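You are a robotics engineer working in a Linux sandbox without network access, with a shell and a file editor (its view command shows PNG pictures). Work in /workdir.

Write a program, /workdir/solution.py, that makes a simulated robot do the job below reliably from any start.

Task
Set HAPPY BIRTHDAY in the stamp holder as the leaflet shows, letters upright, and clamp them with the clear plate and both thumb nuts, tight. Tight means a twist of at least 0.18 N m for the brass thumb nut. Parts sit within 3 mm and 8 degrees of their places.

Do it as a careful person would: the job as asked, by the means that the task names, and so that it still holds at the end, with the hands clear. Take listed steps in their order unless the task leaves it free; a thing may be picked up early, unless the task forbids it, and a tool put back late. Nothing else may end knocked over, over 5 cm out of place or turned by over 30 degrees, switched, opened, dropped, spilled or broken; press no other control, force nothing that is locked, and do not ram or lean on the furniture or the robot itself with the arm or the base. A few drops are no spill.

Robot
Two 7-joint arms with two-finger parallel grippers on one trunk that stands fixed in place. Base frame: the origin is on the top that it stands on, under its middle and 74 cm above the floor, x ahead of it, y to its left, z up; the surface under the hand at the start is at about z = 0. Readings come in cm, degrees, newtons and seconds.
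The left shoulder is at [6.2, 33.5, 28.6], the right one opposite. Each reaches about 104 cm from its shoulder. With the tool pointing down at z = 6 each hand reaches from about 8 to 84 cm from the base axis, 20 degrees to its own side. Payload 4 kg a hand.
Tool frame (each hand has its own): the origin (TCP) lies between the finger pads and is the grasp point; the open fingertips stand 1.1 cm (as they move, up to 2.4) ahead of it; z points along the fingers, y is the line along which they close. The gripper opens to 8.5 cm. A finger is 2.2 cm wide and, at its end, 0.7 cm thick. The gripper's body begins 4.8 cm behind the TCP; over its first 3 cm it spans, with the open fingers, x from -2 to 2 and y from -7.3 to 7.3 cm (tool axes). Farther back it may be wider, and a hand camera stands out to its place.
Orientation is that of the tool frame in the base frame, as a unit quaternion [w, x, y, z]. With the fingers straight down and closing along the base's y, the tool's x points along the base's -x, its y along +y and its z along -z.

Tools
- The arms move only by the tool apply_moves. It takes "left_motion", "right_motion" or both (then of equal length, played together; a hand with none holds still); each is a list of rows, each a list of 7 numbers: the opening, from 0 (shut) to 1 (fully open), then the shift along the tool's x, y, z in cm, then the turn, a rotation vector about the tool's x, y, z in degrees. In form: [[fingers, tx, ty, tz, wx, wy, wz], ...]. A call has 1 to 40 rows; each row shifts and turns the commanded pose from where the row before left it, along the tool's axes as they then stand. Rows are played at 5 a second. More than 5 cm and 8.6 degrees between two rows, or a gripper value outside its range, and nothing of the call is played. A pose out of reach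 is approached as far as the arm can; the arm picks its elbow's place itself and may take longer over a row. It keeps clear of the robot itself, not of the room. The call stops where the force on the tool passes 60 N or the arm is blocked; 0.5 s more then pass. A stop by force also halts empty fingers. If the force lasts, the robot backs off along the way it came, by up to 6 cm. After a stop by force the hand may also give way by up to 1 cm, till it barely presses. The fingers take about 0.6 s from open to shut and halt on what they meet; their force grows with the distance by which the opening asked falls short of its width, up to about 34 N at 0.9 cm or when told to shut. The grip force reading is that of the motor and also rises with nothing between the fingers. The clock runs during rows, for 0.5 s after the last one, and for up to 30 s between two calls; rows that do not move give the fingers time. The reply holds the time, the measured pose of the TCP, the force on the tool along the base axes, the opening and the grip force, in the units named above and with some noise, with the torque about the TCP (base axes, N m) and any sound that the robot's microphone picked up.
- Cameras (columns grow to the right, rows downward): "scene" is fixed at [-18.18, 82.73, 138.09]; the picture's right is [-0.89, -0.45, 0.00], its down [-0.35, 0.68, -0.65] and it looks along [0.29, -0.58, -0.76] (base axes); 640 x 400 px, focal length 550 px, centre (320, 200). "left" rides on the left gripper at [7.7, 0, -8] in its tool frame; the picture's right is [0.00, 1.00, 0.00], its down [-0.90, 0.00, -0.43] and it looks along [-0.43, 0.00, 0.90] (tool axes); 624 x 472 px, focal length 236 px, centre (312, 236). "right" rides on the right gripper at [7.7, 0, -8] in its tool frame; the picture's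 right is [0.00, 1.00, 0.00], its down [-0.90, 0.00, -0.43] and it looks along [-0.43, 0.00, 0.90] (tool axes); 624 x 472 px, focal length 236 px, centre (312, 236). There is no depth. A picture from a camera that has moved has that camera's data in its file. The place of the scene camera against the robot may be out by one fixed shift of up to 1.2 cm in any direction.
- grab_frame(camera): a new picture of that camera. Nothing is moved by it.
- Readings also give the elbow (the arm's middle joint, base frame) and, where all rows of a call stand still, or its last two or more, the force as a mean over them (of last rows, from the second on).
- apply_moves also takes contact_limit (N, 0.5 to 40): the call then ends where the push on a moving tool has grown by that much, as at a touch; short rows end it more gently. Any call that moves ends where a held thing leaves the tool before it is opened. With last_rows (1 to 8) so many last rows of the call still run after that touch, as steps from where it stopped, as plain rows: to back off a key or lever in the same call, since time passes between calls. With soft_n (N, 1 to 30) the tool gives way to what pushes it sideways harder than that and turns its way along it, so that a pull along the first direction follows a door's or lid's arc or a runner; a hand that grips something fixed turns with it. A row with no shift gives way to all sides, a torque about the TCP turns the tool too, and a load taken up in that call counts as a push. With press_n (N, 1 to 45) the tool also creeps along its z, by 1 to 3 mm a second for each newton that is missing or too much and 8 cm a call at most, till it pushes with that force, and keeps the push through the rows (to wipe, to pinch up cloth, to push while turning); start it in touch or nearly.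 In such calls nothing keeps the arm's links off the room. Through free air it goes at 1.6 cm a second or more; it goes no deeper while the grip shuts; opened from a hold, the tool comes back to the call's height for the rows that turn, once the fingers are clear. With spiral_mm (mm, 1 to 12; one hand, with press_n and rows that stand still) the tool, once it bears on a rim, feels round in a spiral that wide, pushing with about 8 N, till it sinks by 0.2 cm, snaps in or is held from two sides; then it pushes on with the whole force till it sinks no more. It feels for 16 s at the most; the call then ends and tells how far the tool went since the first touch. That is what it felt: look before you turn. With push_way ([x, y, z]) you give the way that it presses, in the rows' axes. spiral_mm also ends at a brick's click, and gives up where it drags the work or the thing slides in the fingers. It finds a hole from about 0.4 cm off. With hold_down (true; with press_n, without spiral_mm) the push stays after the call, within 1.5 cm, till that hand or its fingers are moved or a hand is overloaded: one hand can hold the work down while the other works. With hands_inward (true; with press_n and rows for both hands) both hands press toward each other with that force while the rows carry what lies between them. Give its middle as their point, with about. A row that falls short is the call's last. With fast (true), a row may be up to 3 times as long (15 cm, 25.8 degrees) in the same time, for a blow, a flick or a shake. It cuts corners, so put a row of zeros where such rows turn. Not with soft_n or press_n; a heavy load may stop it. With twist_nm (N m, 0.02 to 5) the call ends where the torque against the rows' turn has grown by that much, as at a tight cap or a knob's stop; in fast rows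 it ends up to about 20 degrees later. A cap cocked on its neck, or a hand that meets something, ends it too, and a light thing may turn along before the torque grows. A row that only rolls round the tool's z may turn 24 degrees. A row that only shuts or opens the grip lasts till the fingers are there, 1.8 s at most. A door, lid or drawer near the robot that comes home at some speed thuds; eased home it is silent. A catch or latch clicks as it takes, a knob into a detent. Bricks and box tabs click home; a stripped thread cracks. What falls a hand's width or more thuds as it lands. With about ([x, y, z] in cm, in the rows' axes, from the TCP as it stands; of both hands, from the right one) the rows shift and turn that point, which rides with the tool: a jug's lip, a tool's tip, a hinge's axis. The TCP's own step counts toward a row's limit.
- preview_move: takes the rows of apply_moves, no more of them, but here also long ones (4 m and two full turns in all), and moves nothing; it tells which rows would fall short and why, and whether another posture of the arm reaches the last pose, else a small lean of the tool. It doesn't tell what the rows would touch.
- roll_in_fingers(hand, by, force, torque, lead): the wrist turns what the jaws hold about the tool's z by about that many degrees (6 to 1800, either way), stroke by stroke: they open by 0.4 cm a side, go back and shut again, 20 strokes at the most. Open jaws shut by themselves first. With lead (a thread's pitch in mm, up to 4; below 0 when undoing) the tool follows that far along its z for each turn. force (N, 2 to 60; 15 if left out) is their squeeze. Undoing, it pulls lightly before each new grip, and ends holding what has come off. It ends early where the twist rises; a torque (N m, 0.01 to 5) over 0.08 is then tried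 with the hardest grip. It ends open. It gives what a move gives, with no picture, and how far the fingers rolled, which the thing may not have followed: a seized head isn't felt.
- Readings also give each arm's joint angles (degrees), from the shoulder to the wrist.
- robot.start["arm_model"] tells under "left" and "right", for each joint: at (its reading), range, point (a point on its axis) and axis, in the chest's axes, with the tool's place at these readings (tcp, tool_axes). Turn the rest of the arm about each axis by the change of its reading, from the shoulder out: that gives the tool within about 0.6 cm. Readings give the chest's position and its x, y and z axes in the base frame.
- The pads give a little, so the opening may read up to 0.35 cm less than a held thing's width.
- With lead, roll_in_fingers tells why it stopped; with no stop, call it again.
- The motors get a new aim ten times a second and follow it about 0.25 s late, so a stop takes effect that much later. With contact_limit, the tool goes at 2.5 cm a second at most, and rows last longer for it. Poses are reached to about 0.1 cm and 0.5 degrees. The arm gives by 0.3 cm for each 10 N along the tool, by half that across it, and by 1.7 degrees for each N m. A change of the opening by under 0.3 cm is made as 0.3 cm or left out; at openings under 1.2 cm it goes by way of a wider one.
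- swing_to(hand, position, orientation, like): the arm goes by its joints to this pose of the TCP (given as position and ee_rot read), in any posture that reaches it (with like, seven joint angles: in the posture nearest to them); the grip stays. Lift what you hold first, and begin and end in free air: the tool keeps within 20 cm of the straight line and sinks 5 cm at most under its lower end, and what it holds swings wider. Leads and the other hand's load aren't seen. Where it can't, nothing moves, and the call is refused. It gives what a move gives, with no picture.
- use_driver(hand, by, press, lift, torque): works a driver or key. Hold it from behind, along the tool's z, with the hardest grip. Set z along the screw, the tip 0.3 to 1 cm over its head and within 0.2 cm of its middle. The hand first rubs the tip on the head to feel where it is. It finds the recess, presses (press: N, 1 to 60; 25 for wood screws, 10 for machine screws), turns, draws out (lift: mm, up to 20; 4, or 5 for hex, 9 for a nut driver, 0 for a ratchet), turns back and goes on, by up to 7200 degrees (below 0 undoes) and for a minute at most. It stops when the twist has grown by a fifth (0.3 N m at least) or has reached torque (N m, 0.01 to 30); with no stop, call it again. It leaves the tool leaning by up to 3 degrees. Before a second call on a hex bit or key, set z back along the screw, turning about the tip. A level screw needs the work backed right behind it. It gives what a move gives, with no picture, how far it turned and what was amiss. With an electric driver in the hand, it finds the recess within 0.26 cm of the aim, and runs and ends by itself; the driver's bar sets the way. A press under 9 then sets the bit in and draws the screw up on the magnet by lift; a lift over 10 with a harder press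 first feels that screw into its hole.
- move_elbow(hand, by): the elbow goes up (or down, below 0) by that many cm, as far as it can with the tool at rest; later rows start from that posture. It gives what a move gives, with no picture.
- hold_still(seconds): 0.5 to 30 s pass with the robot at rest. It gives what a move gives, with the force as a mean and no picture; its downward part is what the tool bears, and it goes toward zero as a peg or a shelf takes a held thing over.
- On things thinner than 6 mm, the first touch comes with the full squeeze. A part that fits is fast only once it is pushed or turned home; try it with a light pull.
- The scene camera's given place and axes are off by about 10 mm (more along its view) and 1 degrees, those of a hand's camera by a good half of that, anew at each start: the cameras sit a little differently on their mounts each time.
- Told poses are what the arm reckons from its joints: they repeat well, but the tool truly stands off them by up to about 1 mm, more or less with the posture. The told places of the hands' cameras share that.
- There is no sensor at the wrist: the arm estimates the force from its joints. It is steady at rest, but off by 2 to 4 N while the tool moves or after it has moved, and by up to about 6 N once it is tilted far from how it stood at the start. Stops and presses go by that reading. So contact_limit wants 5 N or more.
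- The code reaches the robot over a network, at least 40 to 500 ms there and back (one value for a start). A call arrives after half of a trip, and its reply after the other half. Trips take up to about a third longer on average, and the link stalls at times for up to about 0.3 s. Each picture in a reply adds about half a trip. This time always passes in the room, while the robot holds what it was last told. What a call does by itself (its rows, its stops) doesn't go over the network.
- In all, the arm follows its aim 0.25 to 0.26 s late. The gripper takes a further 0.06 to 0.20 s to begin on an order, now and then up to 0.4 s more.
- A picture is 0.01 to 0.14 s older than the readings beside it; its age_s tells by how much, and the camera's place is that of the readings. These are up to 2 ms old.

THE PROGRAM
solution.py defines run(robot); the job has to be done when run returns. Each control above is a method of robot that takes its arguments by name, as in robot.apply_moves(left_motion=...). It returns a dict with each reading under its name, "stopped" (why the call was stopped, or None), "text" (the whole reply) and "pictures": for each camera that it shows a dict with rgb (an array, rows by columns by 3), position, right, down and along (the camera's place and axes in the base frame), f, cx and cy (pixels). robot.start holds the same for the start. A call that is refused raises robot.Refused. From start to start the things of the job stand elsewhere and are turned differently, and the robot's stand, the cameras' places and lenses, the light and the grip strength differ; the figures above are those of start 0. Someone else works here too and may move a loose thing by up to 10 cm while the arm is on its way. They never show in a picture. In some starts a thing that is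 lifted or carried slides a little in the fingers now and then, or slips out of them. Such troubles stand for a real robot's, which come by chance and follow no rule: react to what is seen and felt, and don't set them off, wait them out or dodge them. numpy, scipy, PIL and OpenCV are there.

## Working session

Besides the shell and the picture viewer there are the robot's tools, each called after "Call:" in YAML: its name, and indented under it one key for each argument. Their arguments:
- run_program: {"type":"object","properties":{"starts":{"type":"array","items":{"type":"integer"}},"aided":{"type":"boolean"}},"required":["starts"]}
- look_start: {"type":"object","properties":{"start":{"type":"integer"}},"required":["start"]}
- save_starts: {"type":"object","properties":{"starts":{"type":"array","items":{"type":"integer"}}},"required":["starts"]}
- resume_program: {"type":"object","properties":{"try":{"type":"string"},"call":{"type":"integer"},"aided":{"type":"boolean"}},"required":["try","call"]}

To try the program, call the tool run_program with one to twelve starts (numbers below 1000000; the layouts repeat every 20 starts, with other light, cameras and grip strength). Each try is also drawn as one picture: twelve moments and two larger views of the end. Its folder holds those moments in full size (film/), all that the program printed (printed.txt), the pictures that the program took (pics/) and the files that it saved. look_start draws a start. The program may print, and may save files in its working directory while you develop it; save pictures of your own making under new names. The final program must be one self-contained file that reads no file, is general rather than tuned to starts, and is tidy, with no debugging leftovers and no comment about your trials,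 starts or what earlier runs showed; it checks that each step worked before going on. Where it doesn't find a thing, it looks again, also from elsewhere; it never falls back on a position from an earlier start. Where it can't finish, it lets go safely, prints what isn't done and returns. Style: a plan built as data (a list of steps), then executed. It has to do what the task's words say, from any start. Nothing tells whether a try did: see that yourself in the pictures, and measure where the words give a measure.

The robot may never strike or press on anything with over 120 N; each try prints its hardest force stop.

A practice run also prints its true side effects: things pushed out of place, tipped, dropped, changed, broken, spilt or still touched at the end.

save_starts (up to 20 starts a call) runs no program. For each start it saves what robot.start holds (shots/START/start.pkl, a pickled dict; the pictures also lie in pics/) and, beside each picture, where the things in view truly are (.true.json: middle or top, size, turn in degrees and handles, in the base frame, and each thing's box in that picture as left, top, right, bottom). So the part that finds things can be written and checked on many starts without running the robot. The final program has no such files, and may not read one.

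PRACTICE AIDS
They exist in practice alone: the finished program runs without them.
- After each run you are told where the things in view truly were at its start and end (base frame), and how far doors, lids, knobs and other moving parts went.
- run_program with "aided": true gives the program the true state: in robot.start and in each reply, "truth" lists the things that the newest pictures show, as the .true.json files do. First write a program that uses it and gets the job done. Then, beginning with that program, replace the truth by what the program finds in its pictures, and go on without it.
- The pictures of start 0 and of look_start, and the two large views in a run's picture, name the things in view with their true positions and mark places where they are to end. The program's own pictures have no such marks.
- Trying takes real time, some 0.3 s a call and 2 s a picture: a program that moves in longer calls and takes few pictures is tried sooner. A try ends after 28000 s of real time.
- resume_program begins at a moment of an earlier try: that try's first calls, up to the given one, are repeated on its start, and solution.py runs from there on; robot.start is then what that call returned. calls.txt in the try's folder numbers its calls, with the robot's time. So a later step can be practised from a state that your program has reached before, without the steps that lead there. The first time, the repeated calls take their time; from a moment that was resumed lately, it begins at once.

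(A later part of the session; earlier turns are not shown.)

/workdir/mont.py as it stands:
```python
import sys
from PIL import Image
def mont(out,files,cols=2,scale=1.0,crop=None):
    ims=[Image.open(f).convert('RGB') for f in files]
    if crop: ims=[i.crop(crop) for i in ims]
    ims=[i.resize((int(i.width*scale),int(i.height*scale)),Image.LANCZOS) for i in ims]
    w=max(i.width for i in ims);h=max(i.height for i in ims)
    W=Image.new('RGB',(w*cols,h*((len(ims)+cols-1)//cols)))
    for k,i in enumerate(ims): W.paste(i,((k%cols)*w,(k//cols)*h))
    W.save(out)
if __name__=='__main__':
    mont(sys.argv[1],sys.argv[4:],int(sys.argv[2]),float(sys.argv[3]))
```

Call:
run_program:
  starts: [7012,7013,7014,7015,7016,7017,7018,7019,7020,7021,7022,7023]

```text
start 7012: the program ran to its end; ended at 1128 s after 483 calls; force stops 0; side effects: none; picture: runs/032_start7012/film.png
truly, at the start (base frame, cm): letter h peg middle [50.8, 18.0, 3.5], turned 69.0 degrees; letter a peg middle [47.1, -36.0, 3.5], turned -101.0 degrees; letter p peg middle [40.8, 11.4, 3.5], turned -169.0 degrees; letter p peg middle [52.8, -5.9, 3.5], turned 121.0 degrees; letter y peg middle [44.1, 33.1, 3.5], turned 41.0 degrees; letter b peg middle [42.8, -23.1, 3.5], turned 110.0 degrees; letter i peg middle [45.4, 20.2, 3.5], turned 91.0 degrees; letter r peg middle [49.4, -2.6, 3.5], turned 3.0 degrees; letter t peg middle [38.2, -2.2, 3.5], turned -160.0 degrees; letter h peg middle [44.4, -28.6, 3.5], turned 172.0 degrees; letter d peg middle [31.2, 36.3, 3.5], turned -96.0 degrees; letter a peg middle [49.2, 14.6, 3.5], turned -28.0 degrees; letter y peg middle [48.7, -12.6, 3.5], turned 65.0 degrees; clamp plate middle [43.5, -2.0, 4.0], turned -90.0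 degrees; brass thumb nut middle [49.8, 6.9, 2.4], turned -171.0 degrees; brass thumb nut middle [49.7, -21.6, 2.4], turned -63.0 degrees
truly, at the end (base frame, cm): letter h peg middle [33.9, 2.1, 3.6], turned -91.0 degrees; letter a peg middle [33.9, 0.0, 3.6], turned -91.0 degrees; letter p peg middle [33.9, -4.0, 3.6], turned -91.0 degrees; letter p peg middle [33.9, -2.0, 3.6], turned -91.0 degrees; letter y peg middle [33.9, -6.0, 3.6], turned -91.0 degrees; letter b peg middle [30.1, 5.1, 3.6], turned -91.0 degrees; letter i peg middle [30.0, 3.1, 3.6], turned 89.0 degrees; letter r peg middle [30.1, 1.1, 3.6], turned -90.0 degrees; letter t peg middle [30.0, -0.9, 3.6], turned -91.0 degrees; letter h peg middle [30.0, -3.0, 3.6], turned -91.0 degrees; letter d peg middle [30.0, -5.0, 3.6], turned -91.0 degrees; letter a peg middle [30.1, -7.0, 3.6], turned -91.0 degrees; letter y peg middle [29.9, -9.0, 3.6], turned -91.0 degrees; clamp plate middle [31.9, -1.9, 7.2], turned -91.0 degrees; brass thumb nut middle [31.9, -11.7, 6.9], turned 167.0 degrees; brass thumb nut middle [32.1, 7.9, 6.9], turned -146.0 degrees
HAPPY BIRTHDAY is set and clamped.

start 7013: the program ran to its end; ended at 961 s after 490 calls; force stops 0; side effects: none; picture: runs/032_start7013/film.png
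truly, at the start (base frame, cm): letter h peg middle [33.7, 18.2, 3.5], turned 18.0 degrees; letter a peg middle [24.2, -32.0, 3.5], turned -170.0 degrees; letter p peg middle [22.5, 20.0, 3.7], turned -90.0 degrees; letter p peg middle [34.1, -27.6, 3.5], turned 64.0 degrees; letter y peg middle [30.0, 42.7, 3.5], turned 15.0 degrees; letter b peg middle [41.6, -2.5, 3.5], turned -123.0 degrees; letter i peg middle [22.2, 37.2, 3.5], turned 170.0 degrees; letter r peg middle [41.9, -12.1, 3.5], turned 174.0 degrees; letter t peg middle [26.0, 18.5, 3.5], turned 2.0 degrees; letter h peg middle [37.8, -23.3, 3.5], turned -121.0 degrees; letter d peg middle [35.5, 39.9, 3.5], turned -154.0 degrees; letter a peg middle [39.7, 24.8, 3.5], turned 110.0 degrees; letter y peg middle [22.5, -14.0, 3.7], turned -90.0 degrees; clamp plate middle [33.5, 3.0, 4.0], turned -90.0 degrees; brass thumb nut middle [41.7, 9.0, 2.4], turned -115.0 degrees; brass thumb nut middle [40.4, 2.5, 2.4], turned 172.0 degrees
truly, at the end (base frame, cm): letter h peg middle [24.0, 7.0, 3.6], turned -91.0 degrees; letter a peg middle [20.0, -2.0, 3.6], turned -91.0 degrees; letter p peg middle [23.9, 0.9, 3.6], turned -91.0 degrees; letter p peg middle [24.0, 2.9, 3.6], turned -91.0 degrees; letter y peg middle [20.0, -4.0, 3.6], turned -91.0 degrees; letter b peg middle [20.2, 10.1, 3.6], turned -91.0 degrees; letter i peg middle [20.1, 8.1, 3.6], turned 89.0 degrees; letter r peg middle [20.2, 6.1, 3.6], turned -91.0 degrees; letter t peg middle [20.1, 4.0, 3.6], turned -91.0 degrees; letter h peg middle [20.0, 2.0, 3.6], turned -91.0 degrees; letter d peg middle [20.0, 0.0, 3.6], turned -91.0 degrees; letter a peg middle [24.0, 5.0, 3.6], turned -91.0 degrees; letter y peg middle [23.9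, -1.1, 3.6], turned -91.0 degrees; clamp plate middle [21.9, 2.9, 7.2], turned -91.0 degrees; brass thumb nut middle [22.2, 12.8, 6.9], turned 150.0 degrees; brass thumb nut middle [21.8, -6.8, 6.9], turned 163.0 degrees
HAPPY BIRTHDAY is set and clamped.

start 7014: the program ran to its end; ended at 963 s after 473 calls; force stops 0; side effects: none; picture: runs/032_start7014/film.png
truly, at the start (base frame, cm): letter h peg middle [45.1, 15.1, 3.5], turned -154.0 degrees; letter a peg middle [41.9, -27.7, 3.5], turned 171.0 degrees; letter p peg middle [41.9, -31.9, 3.5], turned 48.0 degrees; letter y peg middle [31.3, 42.6, 3.5], turned -9.0 degrees; letter b peg middle [30.0, -10.3, 3.5], turned -83.0 degrees; letter i peg middle [31.7, 32.8, 3.5], turned 37.0 degrees; letter r peg middle [43.2, -12.6, 3.5], turned 3.0 degrees; letter t peg middle [46.0, 19.2, 3.5], turned 69.0 degrees; letter h peg middle [30.2, -33.4, 3.5], turned 176.0 degrees; letter d peg middle [46.0, 26.1, 3.5], turned 24.0 degrees; letter a peg middle [31.3, 21.8, 3.5], turned 47.0 degrees; letter y peg middle [44.1, -6.1, 3.5], turned 17.0 degrees; clamp plate middle [38.5, 3.0, 4.0], turned -90.0 degrees; brass thumb nut middle [46.9, 7.2, 2.4], turned -91.0 degrees; brass thumb nut middle [30.8, -16.5, 2.4], turned 17.0 degrees; letter stamp leaflet middle [61.4, 0.1, 13.3], turned -92.0 degrees
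truly, at the end (base frame, cm): letter h peg middle [29.0, 7.0, 3.6], turned -91.0 degrees; letter a peg middle [29.0, 5.0, 3.6], turned -91.0 degrees; letter p peg middle [29.0, 3.0, 3.6], turned -91.0 degrees; letter p peg middle [29.0, 0.9, 3.6], turned -91.0 degrees; letter y peg middle [25.1, -4.1, 3.6], turned -91.0 degrees; letter i peg middle [25.2, 8.0, 3.6], turned -90.0 degrees; letter r peg middle [25.2, 6.1, 3.6], turned -91.0 degrees; letter t peg middle [25.2, 4.0, 3.6], turned -91.0 degrees; letter h peg middle [25.2, 1.9, 3.6], turned -91.0 degrees; letter d peg middle [25.1, 0.0, 3.6], turned -90.0 degrees; letter a peg middle [25.1, -2.1, 3.6], turned -91.0 degrees; letter y peg middle [28.9, -1.1, 3.6], turned -91.0 degrees; clamp plate middle [27.1, 3.0, 7.2], turned -91.0 degrees; brass thumb nut middle [27.2, 12.8, 6.9], turned -158.0 degrees; brass thumb nut middle [26.9, -6.8, 6.9], turned 12.0 degrees; letter n peg middle [27.5, -27.8, 3.7], turned -90.0 degrees
HAPPY BIRTHDAY is set and clamped.

start 7015: the program ran to its end; ended at 2023 s after 1498 calls; force stops 0; side effects: none; picture: runs/032_start7015/film.png
truly, at the start (base frame, cm): letter h peg middle [37.0, 12.2, 3.5], turned -155.0 degrees; letter a peg middle [36.6, -42.3, 3.5], turned 78.0 degrees; letter p peg middle [27.6, -20.9, 3.5], turned 150.0 degrees; letter p peg middle [42.2, -40.0, 3.5], turned -87.0 degrees; letter y peg middle [38.6, 15.8, 3.5], turned -169.0 degrees; letter b peg middle [44.1, -13.0, 3.5], turned 87.0 degrees; letter i peg middle [43.7, 27.0, 3.5], turned -64.0 degrees; letter r peg middle [37.4, -21.7, 3.5], turned 125.0 degrees; letter t peg middle [27.5, 14.6, 3.7], turned -90.0 degrees; letter h peg middle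 [38.8, -38.5, 3.5], turned -66.0 degrees; letter d peg middle [28.2, 32.3, 3.5], turned 173.0 degrees; letter a peg middle [31.8, 11.5, 3.5], turned 92.0 degrees; letter y peg middle [37.5, -25.9, 3.5], turned 67.0 degrees; clamp plate middle [38.5, -7.0, 4.0], turned -90.0 degrees; brass thumb nut middle [45.5, -6.2, 2.4], turned -66.0 degrees; brass thumb nut middle [44.1, -26.1, 2.4], turned -126.0 degrees
truly, at the end (base frame, cm): letter h peg middle [28.8, -3.0, 3.6], turned -90.0 degrees; letter a peg middle [28.9, -5.0, 3.6], turned -90.0 degrees; letter p peg middle [28.9, -8.9, 3.6], turned -90.0 degrees; letter p peg middle [28.9, -7.1, 3.6], turned -90.0 degrees; letter y peg middle [38.6, 15.8, 3.5], turned -169.0 degrees; letter b peg middle [25.1, -0.1, 3.6], turned -90.0 degrees; letter i peg middle [25.1, -2.0, 3.6], turned -90.0 degrees; letter r peg middle [25.1, -4.0, 3.6], turned -91.0 degrees; letter t peg middle [25.1, -5.9, 3.6], turned -90.0 degrees; letter h peg middle [25.1, -8.0, 3.6], turned -90.0 degrees; letter d peg middle [46.2, 29.0, 2.3], turned 14.0 degrees; letter a peg middle [31.8, 11.5, 3.5], turned 92.0 degrees; letter y peg middle [28.9, -11.0, 3.6], turned -90.0 degrees; clamp plate middle [38.5, -7.0, 4.0], turned -90.0 degrees; brass thumb nut middle [45.5, -6.2, 2.4], turned -66.0 degrees; brass thumb nut middle [44.1, -26.1, 2.4], turned -126.0 degrees
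set letter 11, D: the left hand did not get where it was sent: stopped in row 8 (left hand): the held thing left the tool; the commanded pose is now the measured one
set letter 11, D: no D is in sight
set letter 11, D: no D is in sight
set letter 11, D: no D is in sight
set letter 11, D: no D is in sight
set letter 11, D: no D is in sight
set letter 11, D: no D is in sight
set letter 11, D: no D is in sight
set letter 11, D: no D is in sight
set letter 11, D: no D is in sight
set letter 11, D: no D is in sight
set letter 11, D: no D is in sight
Not done: set letter 11, D; set letter 12, A; set letter 13, Y; check the text; lay the plate over the studs; run the left nut down onto the plate; run the right nut down onto the plate; tighten the left nut; tighten the right nut; re-tighten the left nut; re-tighten the right nut; take the hands clear

start 7016: the program ran to its end; ended at 928 s after 484 calls; force stops 0; side effects: none; picture: runs/032_start7016/film.png
truly, at the start (base frame, cm): letter h peg middle [51.1, -1.1, 3.5], turned -165.0 degrees; letter a peg middle [48.6, -22.5, 3.5], turned 17.0 degrees; letter p peg middle [49.1, 12.2, 3.5], turned 97.0 degrees; letter p peg middle [52.7, -21.3, 3.5], turned 76.0 degrees; letter y peg middle [35.8, 36.2, 3.5], turned 35.0 degrees; letter b peg middle [32.5, -18.6, 3.7], turned -90.0 degrees; letter i peg middle [42.4, 26.0, 3.5], turned 5.0 degrees; letter r peg middle [43.6, -14.1, 3.5], turned -5.0 degrees; letter t peg middle [38.2, -2.8, 3.5], turned 22.0 degrees; letter h peg middle [32.2, -34.5, 3.5], turned -180.0 degrees; letter d peg middle [40.6, 37.4, 3.5], turned -16.0 degrees; letter a peg middle [35.1, 24.6, 3.5], turned 126.0 degrees; letter y peg middle [51.5, -6.6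, 3.5], turned 160.0 degrees; clamp plate middle [43.5, 3.0, 4.0], turned -90.0 degrees; brass thumb nut middle [49.3, 19.3, 2.4], turned 89.0 degrees; brass thumb nut middle [49.2, -14.0, 2.4], turned 81.0 degrees
truly, at the end (base frame, cm): letter h peg middle [33.9, 7.0, 3.6], turned -90.0 degrees; letter a peg middle [30.0, -2.1, 3.6], turned -90.0 degrees; letter p peg middle [34.0, 1.0, 3.6], turned -90.0 degrees; letter p peg middle [33.9, 3.0, 3.6], turned -90.0 degrees; letter y peg middle [34.0, -1.1, 3.6], turned -90.0 degrees; letter b peg middle [30.2, 10.0, 3.6], turned -90.0 degrees; letter i peg middle [30.1, 8.0, 3.6], turned -90.0 degrees; letter r peg middle [30.1, 6.0, 3.6], turned -90.0 degrees; letter t peg middle [30.1, 4.0, 3.6], turned -90.0 degrees; letter h peg middle [30.1, 1.9, 3.6], turned -90.0 degrees; letter d peg middle [30.1, -0.1, 3.6], turned -90.0 degrees; letter a peg middle [34.0, 5.0, 3.6], turned -90.0 degrees; letter y peg middle [30.0, -4.0, 3.6], turned -90.0 degrees; clamp plate middle [32.1, 2.9, 7.2], turned -90.0 degrees; brass thumb nut middle [32.1, 12.8, 6.9], turned 19.0 degrees; brass thumb nut middle [32.0, -6.8, 6.9], turned 59.0 degrees
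set letter 3, P: the right hand did not get where it was sent: stopped in row 7 (right hand): the held thing left the tool; the commanded pose is now the measured one
set letter 7, I: the I is no longer where it was seen
HAPPY BIRTHDAY is set and clamped.

start 7017: the program ran to its end; ended at 923 s after 462 calls; force stops 0; side effects: none; picture: runs/032_start7017/film.png
truly, at the start (base frame, cm): letter h peg middle [43.0, 13.1, 3.5], turned 29.0 degrees; letter a peg middle [37.8, -45.1, 3.5], turned 53.0 degrees; letter p peg middle [38.2, -6.4, 3.5], turned 111.0 degrees; letter p peg middle [52.7, -35.9, 3.5], turned -46.0 degrees; letter y peg middle [30.9, 31.0, 3.5], turned -176.0 degrees; letter b peg middle [49.1, -14.9, 3.5], turned 139.0 degrees; letter i peg middle [34.2, 28.2, 3.5], turned 169.0 degrees; letter r peg middle [48.7, -19.9, 3.5], turned 81.0 degrees; letter t peg middle [50.7, -5.1, 3.5], turned 168.0 degrees; letter h peg middle [47.5, -39.6, 3.5], turned -86.0 degrees; letter d peg middle [47.7, 21.9, 3.5], turned 73.0 degrees; letter a peg middle [51.6, 14.2, 3.5], turned -90.0 degrees; letter y peg middle [44.8, -26.3, 3.5], turned -4.0 degrees; clamp plate middle [43.5, -7.0, 4.0], turned -90.0 degrees; brass thumb nut middle [45.7, 8.2, 2.4], turned 93.0 degrees; brass thumb nut middle [50.0, 0.7, 2.4], turned -113.0 degrees
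truly, at the end (base frame, cm): letter h peg middle [30.1, -7.9, 3.6], turned -91.0 degrees; letter a peg middle [30.0, -11.9, 3.6], turned -91.0 degrees; letter p peg middle [34.0, -6.9, 3.6], turned -91.0 degrees; letter p peg middle [33.9, -9.0, 3.6], turned -91.0 degrees; letter b peg middle [30.2, 0.1, 3.6], turned -90.0 degrees; letter i peg middle [30.2, -1.9, 3.6], turned 89.0 degrees; letter r peg middle [30.2, -3.9, 3.6], turned -91.0 degrees; letter t peg middle [30.2, -6.0, 3.6], turned -91.0 degrees; letter h peg middle [34.0, -2.9, 3.6], turned -91.0 degrees; letter d peg middle [30.1, -10.0, 3.6], turned -91.0 degrees; letter a peg middle [34.0, -4.9, 3.6], turned -91.0 degrees; letter y peg middle [33.9, -11.0, 3.6], turned -91.0 degrees; clamp plate middle [32.0, -7.0, 7.2], turned -90.0 degrees; brass thumb nut middle [31.9, -16.8, 7.0], turned 158.0 degrees; brass thumb nut middle [32.2, 2.8, 6.9], turned 100.0 degrees; letter n peg middle [32.5, -37.8, 3.7], turned -90.0 degrees
run the left nut down onto the plate: the nut sticks high over the plate
HAPPY BIRTHDAY is set and clamped.

start 7018: the program ran to its end; ended at 985 s after 448 calls; force stops 0; side effects: none; picture: runs/032_start7018/film.png
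truly, at the start (base frame, cm): letter h peg middle [33.1, 10.5, 3.5], turned 28.0 degrees; letter a peg middle [25.9, -32.5, 3.5], turned 106.0 degrees; letter p peg middle [30.0, 19.0, 3.5], turned -177.0 degrees; letter p peg middle [39.6, -22.2, 3.5], turned -175.0 degrees; letter y peg middle [41.4, 31.8, 3.5], turned -11.0 degrees; letter b peg middle [45.7, -7.3, 3.5], turned 137.0 degrees; letter i peg middle [31.5, 33.2, 3.5], turned -26.0 degrees; letter r peg middle [32.9, -2.2, 3.5], turned -157.0 degrees; letter t peg middle [33.2, 7.3, 3.5], turned 110.0 degrees; letter h peg middle [39.4, -30.3, 3.5], turned 15.0 degrees; letter d peg middle [30.9, 27.1, 3.5], turned -169.0 degrees; letter a peg middle [43.9, 16.2, 3.5], turned 101.0 degrees; letter y peg middle [40.9, -18.0, 3.5], turned 11.0 degrees; clamp plate middle [38.5, 3.0, 4.0], turned -90.0 degrees; brass thumb nut middle [46.5, 10.6, 2.4], turned -87.0 degrees; brass thumb nut middle [46.3, -17.1, 2.4], turned 158.0 degrees
truly, at the end (base frame, cm): letter h peg middle [29.0, 7.0, 3.6], turned -91.0 degrees; letter a peg middle [25.0, -2.0, 3.6], turned -92.0 degrees; letter p peg middle [28.9, 0.9, 3.6], turned -91.0 degrees; letter p peg middle [28.9, 2.9, 3.6], turned -91.0 degrees; letter y peg middle [28.9, -1.0, 3.6], turned -91.0 degrees; letter b peg middle [25.2, 10.1, 3.6], turned -91.0 degrees; letter i peg middle [25.2, 8.1, 3.6], turned -91.0 degrees; letter r peg middle [25.1, 6.1, 3.6], turned -91.0 degrees; letter t peg middle [25.1, 4.1, 3.6], turned -91.0 degrees; letter h peg middle [25.1, 2.1, 3.6], turned -92.0 degrees; letter d peg middle [25.1, 0.0, 3.6], turned -91.0 degrees; letter a peg middle [29.0, 5.0, 3.6], turned -91.0 degrees; letter y peg middle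 [24.9, -4.0, 3.6], turned -91.0 degrees; clamp plate middle [27.0, 2.9, 7.2], turned -91.0 degrees; brass thumb nut middle [27.2, 12.8, 6.9], turned -158.0 degrees; brass thumb nut middle [26.8, -6.8, 6.9], turned 140.0 degrees
HAPPY BIRTHDAY is set and clamped.

start 7019: the program ran to its end; ended at 952 s after 495 calls; force stops 0; side effects: none; picture: runs/032_start7019/film.png
truly, at the start (base frame, cm): letter h peg middle [51.2, -3.9, 3.5], turned -38.0 degrees; letter a peg middle [36.0, -45.1, 3.5], turned 57.0 degrees; letter p peg middle [43.0, 2.2, 3.5], turned -124.0 degrees; letter p peg middle [44.7, -50.3, 3.5], turned -100.0 degrees; letter y peg middle [44.9, 12.9, 3.5], turned -5.0 degrees; letter b peg middle [38.9, -25.6, 3.5], turned -47.0 degrees; letter i peg middle [49.0, 21.6, 3.5], turned 57.0 degrees; letter r peg middle [50.4, 3.5, 3.5], turned 28.0 degrees; letter t peg middle [50.5, -9.2, 3.5], turned 57.0 degrees; letter h peg middle [31.3, -46.3, 3.5], turned 129.0 degrees; letter d peg middle [38.2, 23.3, 3.5], turned -41.0 degrees; letter a peg middle [51.5, 7.0, 3.5], turned -59.0 degrees; letter y peg middle [47.6, -27.4, 3.5], turned -172.0 degrees; clamp plate middle [43.5, -12.0, 4.0], turned -90.0 degrees; brass thumb nut middle [46.5, 7.0, 2.4], turned -90.0 degrees; brass thumb nut middle [45.7, -33.8, 2.4], turned 96.0 degrees
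truly, at the end (base frame, cm): letter h peg middle [34.0, -8.0, 3.6], turned -91.0 degrees; letter a peg middle [34.0, -10.0, 3.6], turned -91.0 degrees; letter p peg middle [34.0, -12.1, 3.6], turned -91.0 degrees; letter p peg middle [34.0, -14.1, 3.6], turned -91.0 degrees; letter y peg middle [33.9, -16.1, 3.6], turned -91.0 degrees; letter b peg middle [30.2, -5.0, 3.6], turned -91.0 degrees; letter i peg middle [30.2, -6.9, 3.6], turned -91.0 degrees; letter r peg middle [30.2, -8.9, 3.6], turned -91.0 degrees; letter t peg middle [30.2, -10.9, 3.6], turned -91.0 degrees; letter h peg middle [30.1, -12.9, 3.6], turned -90.0 degrees; letter d peg middle [30.1, -14.9, 3.6], turned -91.0 degrees; letter a peg middle [30.1, -17.0, 3.6], turned -91.0 degrees; letter y peg middle [30.1, -19.0, 3.6], turned -91.0 degrees; clamp plate middle [32.1, -12.0, 7.2], turned -91.0 degrees; brass thumb nut middle [32.2, -2.2, 6.9], turned -154.0 degrees; brass thumb nut middle [31.9, -21.8, 6.9], turned 86.0 degrees
HAPPY BIRTHDAY is set and clamped.

start 7020: the program ran to its end; ended at 1220 s after 544 calls; force stops 0; side effects: none; picture: runs/032_start7020/film.png
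truly, at the start (base frame, cm): letter h peg middle [43.3, 11.2, 3.5], turned 52.0 degrees; letter a peg middle [48.4, -28.8, 3.5], turned 177.0 degrees; letter p peg middle [42.1, 7.0, 3.5], turned -93.0 degrees; letter p peg middle [41.3, -38.2, 3.5], turned 57.0 degrees; letter y peg middle [37.4, 21.4, 3.5], turned -169.0 degrees; letter b peg middle [37.7, -23.5, 3.5], turned -60.0 degrees; letter i peg middle [51.0, 11.1, 1.3], turned -1.0 degrees; letter r peg middle [46.1, -22.4, 3.5], turned 33.0 degrees; letter t peg middle [37.7, 7.1, 3.5], turned -100.0 degrees; letter h peg middle [39.8, -41.6, 3.5], turned 153.0 degrees; letter d peg middle [31.1, 25.5, 3.5], turned 164.0 degrees; letter a peg middle [33.1, -6.7, 3.5], turned -52.0 degrees; letter y peg middle [30.7, -27.4, 3.5], turned -50.0 degrees; clamp plate middle [38.5, -7.0, 4.0], turned -90.0 degrees; brass thumb nut middle [46.8, -5.3, 2.4], turned -175.0 degrees; brass thumb nut middle [46.7, -12.4, 2.4], turned -154.0 degrees
truly, at the end (base frame, cm): letter h peg middle [29.0, -3.0, 3.6], turned -91.0 degrees; letter a peg middle [25.1, -12.0, 3.6], turned -91.0 degrees; letter p peg middle [29.0, -7.1, 3.6], turned -91.0 degrees; letter p peg middle [29.0, -9.1, 3.6], turned -91.0 degrees; letter b peg middle [25.2, 0.1, 3.6], turned -91.0 degrees; letter i peg middle [25.2, -1.9, 3.6], turned 89.0 degrees; letter r peg middle [25.2, -3.9, 3.6], turned -91.0 degrees; letter t peg middle [25.1, -5.9, 3.6], turned -91.0 degrees; letter h peg middle [25.2, -7.9, 3.6], turned -91.0 degrees; letter d peg middle [25.1, -10.0, 3.6], turned -91.0 degrees; letter a peg middle [29.0, -5.0, 3.6], turned -91.0 degrees; letter y peg middle [25.1, -14.0, 3.6], turned -91.0 degrees; clamp plate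 middle [27.1, -6.9, 7.2], turned -91.0 degrees; brass thumb nut middle [27.2, 2.8, 6.9], turned 114.0 degrees; brass thumb nut middle [26.9, -16.8, 6.9], turned -167.0 degrees; letter n peg middle [27.5, -37.8, 3.7], turned -90.0 degrees
HAPPY BIRTHDAY is set and clamped.

start 7021: the program ran to its end; ended at 1334 s after 673 calls; force stops 0; side effects: none; picture: runs/032_start7021/film.png
truly, at the start (base frame, cm): letter h peg middle [36.1, 14.2, 3.5], turned -75.0 degrees; letter a peg middle [45.8, -23.5, 2.5], turned 2.0 degrees; letter p peg middle [31.8, 6.9, 3.5], turned 161.0 degrees; letter p peg middle [26.9, -52.7, 0.8], turned 137.0 degrees; letter b peg middle [33.6, -26.7, 3.5], turned -155.0 degrees; letter i peg middle [41.0, 21.7, 3.5], turned -174.0 degrees; letter r peg middle [40.3, -10.3, 3.5], turned 45.0 degrees; letter t peg middle [24.2, 6.4, 3.5], turned 162.0 degrees; letter h peg middle [26.5, -42.6, 3.5], turned -166.0 degrees; letter d peg middle [34.5, 19.0, 3.5], turned -131.0 degrees; letter a peg middle [41.6, -2.9, 3.5], turned -57.0 degrees; letter y peg middle [37.8, -25.6, 3.5], turned -159.0 degrees; clamp plate middle [33.5, -7.0, 4.0], turned -90.0 degrees; brass thumb nut middle [41.6, 14.7, 2.4], turned 108.0 degrees; brass thumb nut middle [41.6, -17.3, 2.4], turned -64.0 degrees; letter stamp leaflet middle [56.0, -7.0, 13.3], turned -90.0 degrees
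truly, at the end (base frame, cm): letter h peg middle [20.1, -7.9, 3.6], turned -91.0 degrees; letter a peg middle [20.0, -12.0, 3.6], turned -91.0 degrees; letter p peg middle [23.9, -9.1, 3.6], turned -91.0 degrees; letter y peg middle [20.0, -14.0, 3.6], turned -91.0 degrees; letter b peg middle [20.1, 0.1, 3.6], turned -91.0 degrees; letter i peg middle [20.1, -1.9, 3.6], turned 90.0 degrees; letter r peg middle [20.1, -3.9, 3.6], turned -91.0 degrees; letter t peg middle [20.1, -5.9, 3.6], turned -91.0 degrees; letter h peg middle [23.9, -3.1, 3.6], turned -91.0 degrees; letter d peg middle [20.0, -10.0, 3.6], turned -90.0 degrees; letter y peg middle [23.9, -11.1, 3.6], turned -91.0 degrees; clamp plate middle [22.0, -7.1, 7.2], turned -90.0 degrees; brass thumb nut middle [22.1, 2.8, 6.9], turned -9.0 degrees; brass thumb nut middle [21.9, -16.8, 7.0], turned -13.0 degrees; letter n peg middle [22.5, -37.8, 3.7], turned -90.0 degrees; letter k peg middle [29.5, -28.6, 3.7], turned -90.0 degrees
set letter 1, H: the left hand did not get where it was sent: stopped in row 1 (left hand): the held thing left the tool; the commanded pose is now the measured one
HAPPY BIRTHDAY is set and clamped.

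start 7022: the program ran to its end; ended at 947 s after 455 calls; force stops 0; side effects: none; picture: runs/032_start7022/film.png
truly, at the start (base frame, cm): letter h peg middle [38.2, 20.1, 3.5], turned 157.0 degrees; letter a peg middle [40.8, -23.7, 3.5], turned 170.0 degrees; letter p peg middle [27.5, 20.0, 3.7], turned -90.0 degrees; letter p peg middle [30.4, -35.9, 3.5], turned -72.0 degrees; letter y peg middle [30.3, 38.6, 3.5], turned 10.0 degrees; letter b peg middle [29.8, -15.4, 3.5], turned 94.0 degrees; letter i peg middle [47.4, 28.7, 3.5], turned 163.0 degrees; letter r peg middle [45.2, -14.3, 3.5], turned -21.0 degrees; letter t peg middle [32.9, -0.4, 3.5], turned -70.0 degrees; letter h peg middle [46.6, -25.9, 3.5], turned 42.0 degrees; letter d peg middle [42.5, 26.2, 3.5], turned -115.0 degrees; letter a peg middle [31.3, 19.9, 3.5], turned -144.0 degrees; letter y peg middle [32.8, -4.0, 3.5], turned 69.0 degrees; clamp plate middle [38.5, 3.0, 4.0], turned -90.0 degrees; brass thumb nut middle [45.3, 15.4, 2.4], turned -151.0 degrees; brass thumb nut middle [44.5, -7.4, 2.4], turned 162.0 degrees
truly, at the end (base frame, cm): letter h peg middle [29.0, 7.0, 3.6], turned -91.0 degrees; letter a peg middle [29.0, 5.0, 3.6], turned -91.0 degrees; letter p peg middle [29.0, 3.0, 3.6], turned -91.0 degrees; letter p peg middle [28.9, 0.9, 3.6], turned -91.0 degrees; letter y peg middle [24.9, -4.0, 3.6], turned -91.0 degrees; letter b peg middle [25.3, 10.1, 3.6], turned -91.0 degrees; letter i peg middle [25.2, 8.1, 3.6], turned 89.0 degrees; letter r peg middle [25.2, 6.1, 3.6], turned -91.0 degrees; letter t peg middle [25.2, 4.1, 3.6], turned -91.0 degrees; letter h peg middle [25.1, 2.1, 3.6], turned -91.0 degrees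; letter d peg middle [25.0, 0.0, 3.6], turned -92.0 degrees; letter a peg middle [24.9, -2.0, 3.6], turned -91.0 degrees; letter y peg middle [28.8, -1.1, 3.6], turned -91.0 degrees; clamp plate middle [27.0, 2.9, 7.2], turned -91.0 degrees; brass thumb nut middle [27.2, 12.8, 6.9], turned 117.0 degrees; brass thumb nut middle [26.8, -6.8, 6.9], turned 152.0 degrees
HAPPY BIRTHDAY is set and clamped.

start 7023: the program ran to its end; ended at 1004 s after 490 calls; force stops 0; side effects: none; picture: runs/032_start7023/film.png
truly, at the start (base frame, cm): letter h peg middle [31.6, 21.3, 3.5], turned -99.0 degrees; letter a peg middle [35.4, -27.7, 3.5], turned -155.0 degrees; letter p peg middle [38.7, 17.6, 3.5], turned 127.0 degrees; letter p peg middle [36.5, -22.0, 3.5], turned -14.0 degrees; letter y peg middle [24.9, 30.4, 3.5], turned 84.0 degrees; letter b peg middle [28.0, 8.6, 3.5], turned -89.0 degrees; letter i peg middle [43.1, 25.1, 3.5], turned -115.0 degrees; letter r peg middle [35.9, -6.8, 3.5], turned -37.0 degrees; letter t peg middle [39.5, 22.5, 3.5], turned -99.0 degrees; letter h peg middle [25.9, -28.5, 3.5], turned -164.0 degrees; letter d peg middle [43.0, 16.4, 3.5], turned -75.0 degrees; letter a peg middle [40.4, 8.3, 3.5], turned 34.0 degrees; letter y peg middle [26.3, -5.6, 3.5], turned 33.0 degrees; clamp plate middle [33.5, 8.0, 4.0], turned -90.0 degrees; brass thumb nut middle [26.4, 23.0, 2.4], turned -117.0 degrees; brass thumb nut middle [39.7, 4.1, 2.4], turned 4.0 degrees
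truly, at the end (base frame, cm): letter h peg middle [24.0, 12.0, 3.6], turned -91.0 degrees; letter a peg middle [20.0, 3.0, 3.6], turned -91.0 degrees; letter p peg middle [23.9, 7.9, 3.6], turned -91.0 degrees; letter p peg middle [23.9, 6.0, 3.6], turned -91.0 degrees; letter y peg middle [19.9, 1.0, 3.6], turned -91.0 degrees; letter b peg middle [20.2, 15.1, 3.6], turned -91.0 degrees; letter i peg middle [20.1, 13.1, 3.6], turned -91.0 degrees; letter r peg middle [20.2, 11.1, 3.6], turned -91.0 degrees; letter t peg middle [20.1, 9.1, 3.6], turned -91.0 degrees; letter h peg middle [20.0, 7.0, 3.6], turned -91.0 degrees; letter d peg middle [20.0, 5.0, 3.6], turned -91.0 degrees; letter a peg middle [24.0, 9.9, 3.6], turned -91.0 degrees; letter y peg middle [23.8, 4.0, 3.6], turned -91.0 degrees; clamp plate middle [22.0, 7.9, 7.2], turned -91.0 degrees; brass thumb nut middle [21.9, -1.8, 6.9], turned -120.0 degrees; brass thumb nut middle [22.1, 17.8, 6.9], turned -75.0 degrees
HAPPY BIRTHDAY is set and clamped.
```

```bash
cd /workdir; md5sum solution.py; ls runs/032_start7015 | head; ls runs/032_start7015/pics | wc -l; cat cl.py; sed -n 1,5p runs/032_start7015/calls.txt | cut -c1-200; grep -n -i "left the tool" runs/032_start7015/calls.txt | cut -c1-200
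```

```text
dce4d2d362245b98dc70ec5daffe3de5  solution.py
calls.txt
film
film.png
pics
printed.txt
solution.py
924
"""pictures of a clean run by call number"""
import glob,os,sys
from mont import mont
def pics(d):
    d='/workdir/runs/'+d
    calls=[l.split() for l in open(d+'/calls.txt')]
    ns=[int(c[0]) for c in calls if c[3]=='grab_frame']
    files=[f for f in sorted(glob.glob(d+'/pics/*.png'),key=lambda f:int(os.path.basename(f).split('_')[0])) if not os.path.basename(f).startswith('000') and 'scene' not in f]
    return dict(zip(ns[::-1],files[::-1])),len(ns),len(files)
if __name__=='__main__':
    P,a,b=pics(sys.argv[1]); print(a,b)
    fs=[P[int(n)] for n in sys.argv[3:]]; print([os.path.basename(f) for f in fs]); mont('/workdir/pics/tmp.png',fs,int(sys.argv[2]))
1 2.2 s move_elbow
2 7.4 s apply_moves
3 9.4 s apply_moves
4 9.6 s grab_frame
5 11.7 s apply_moves
```

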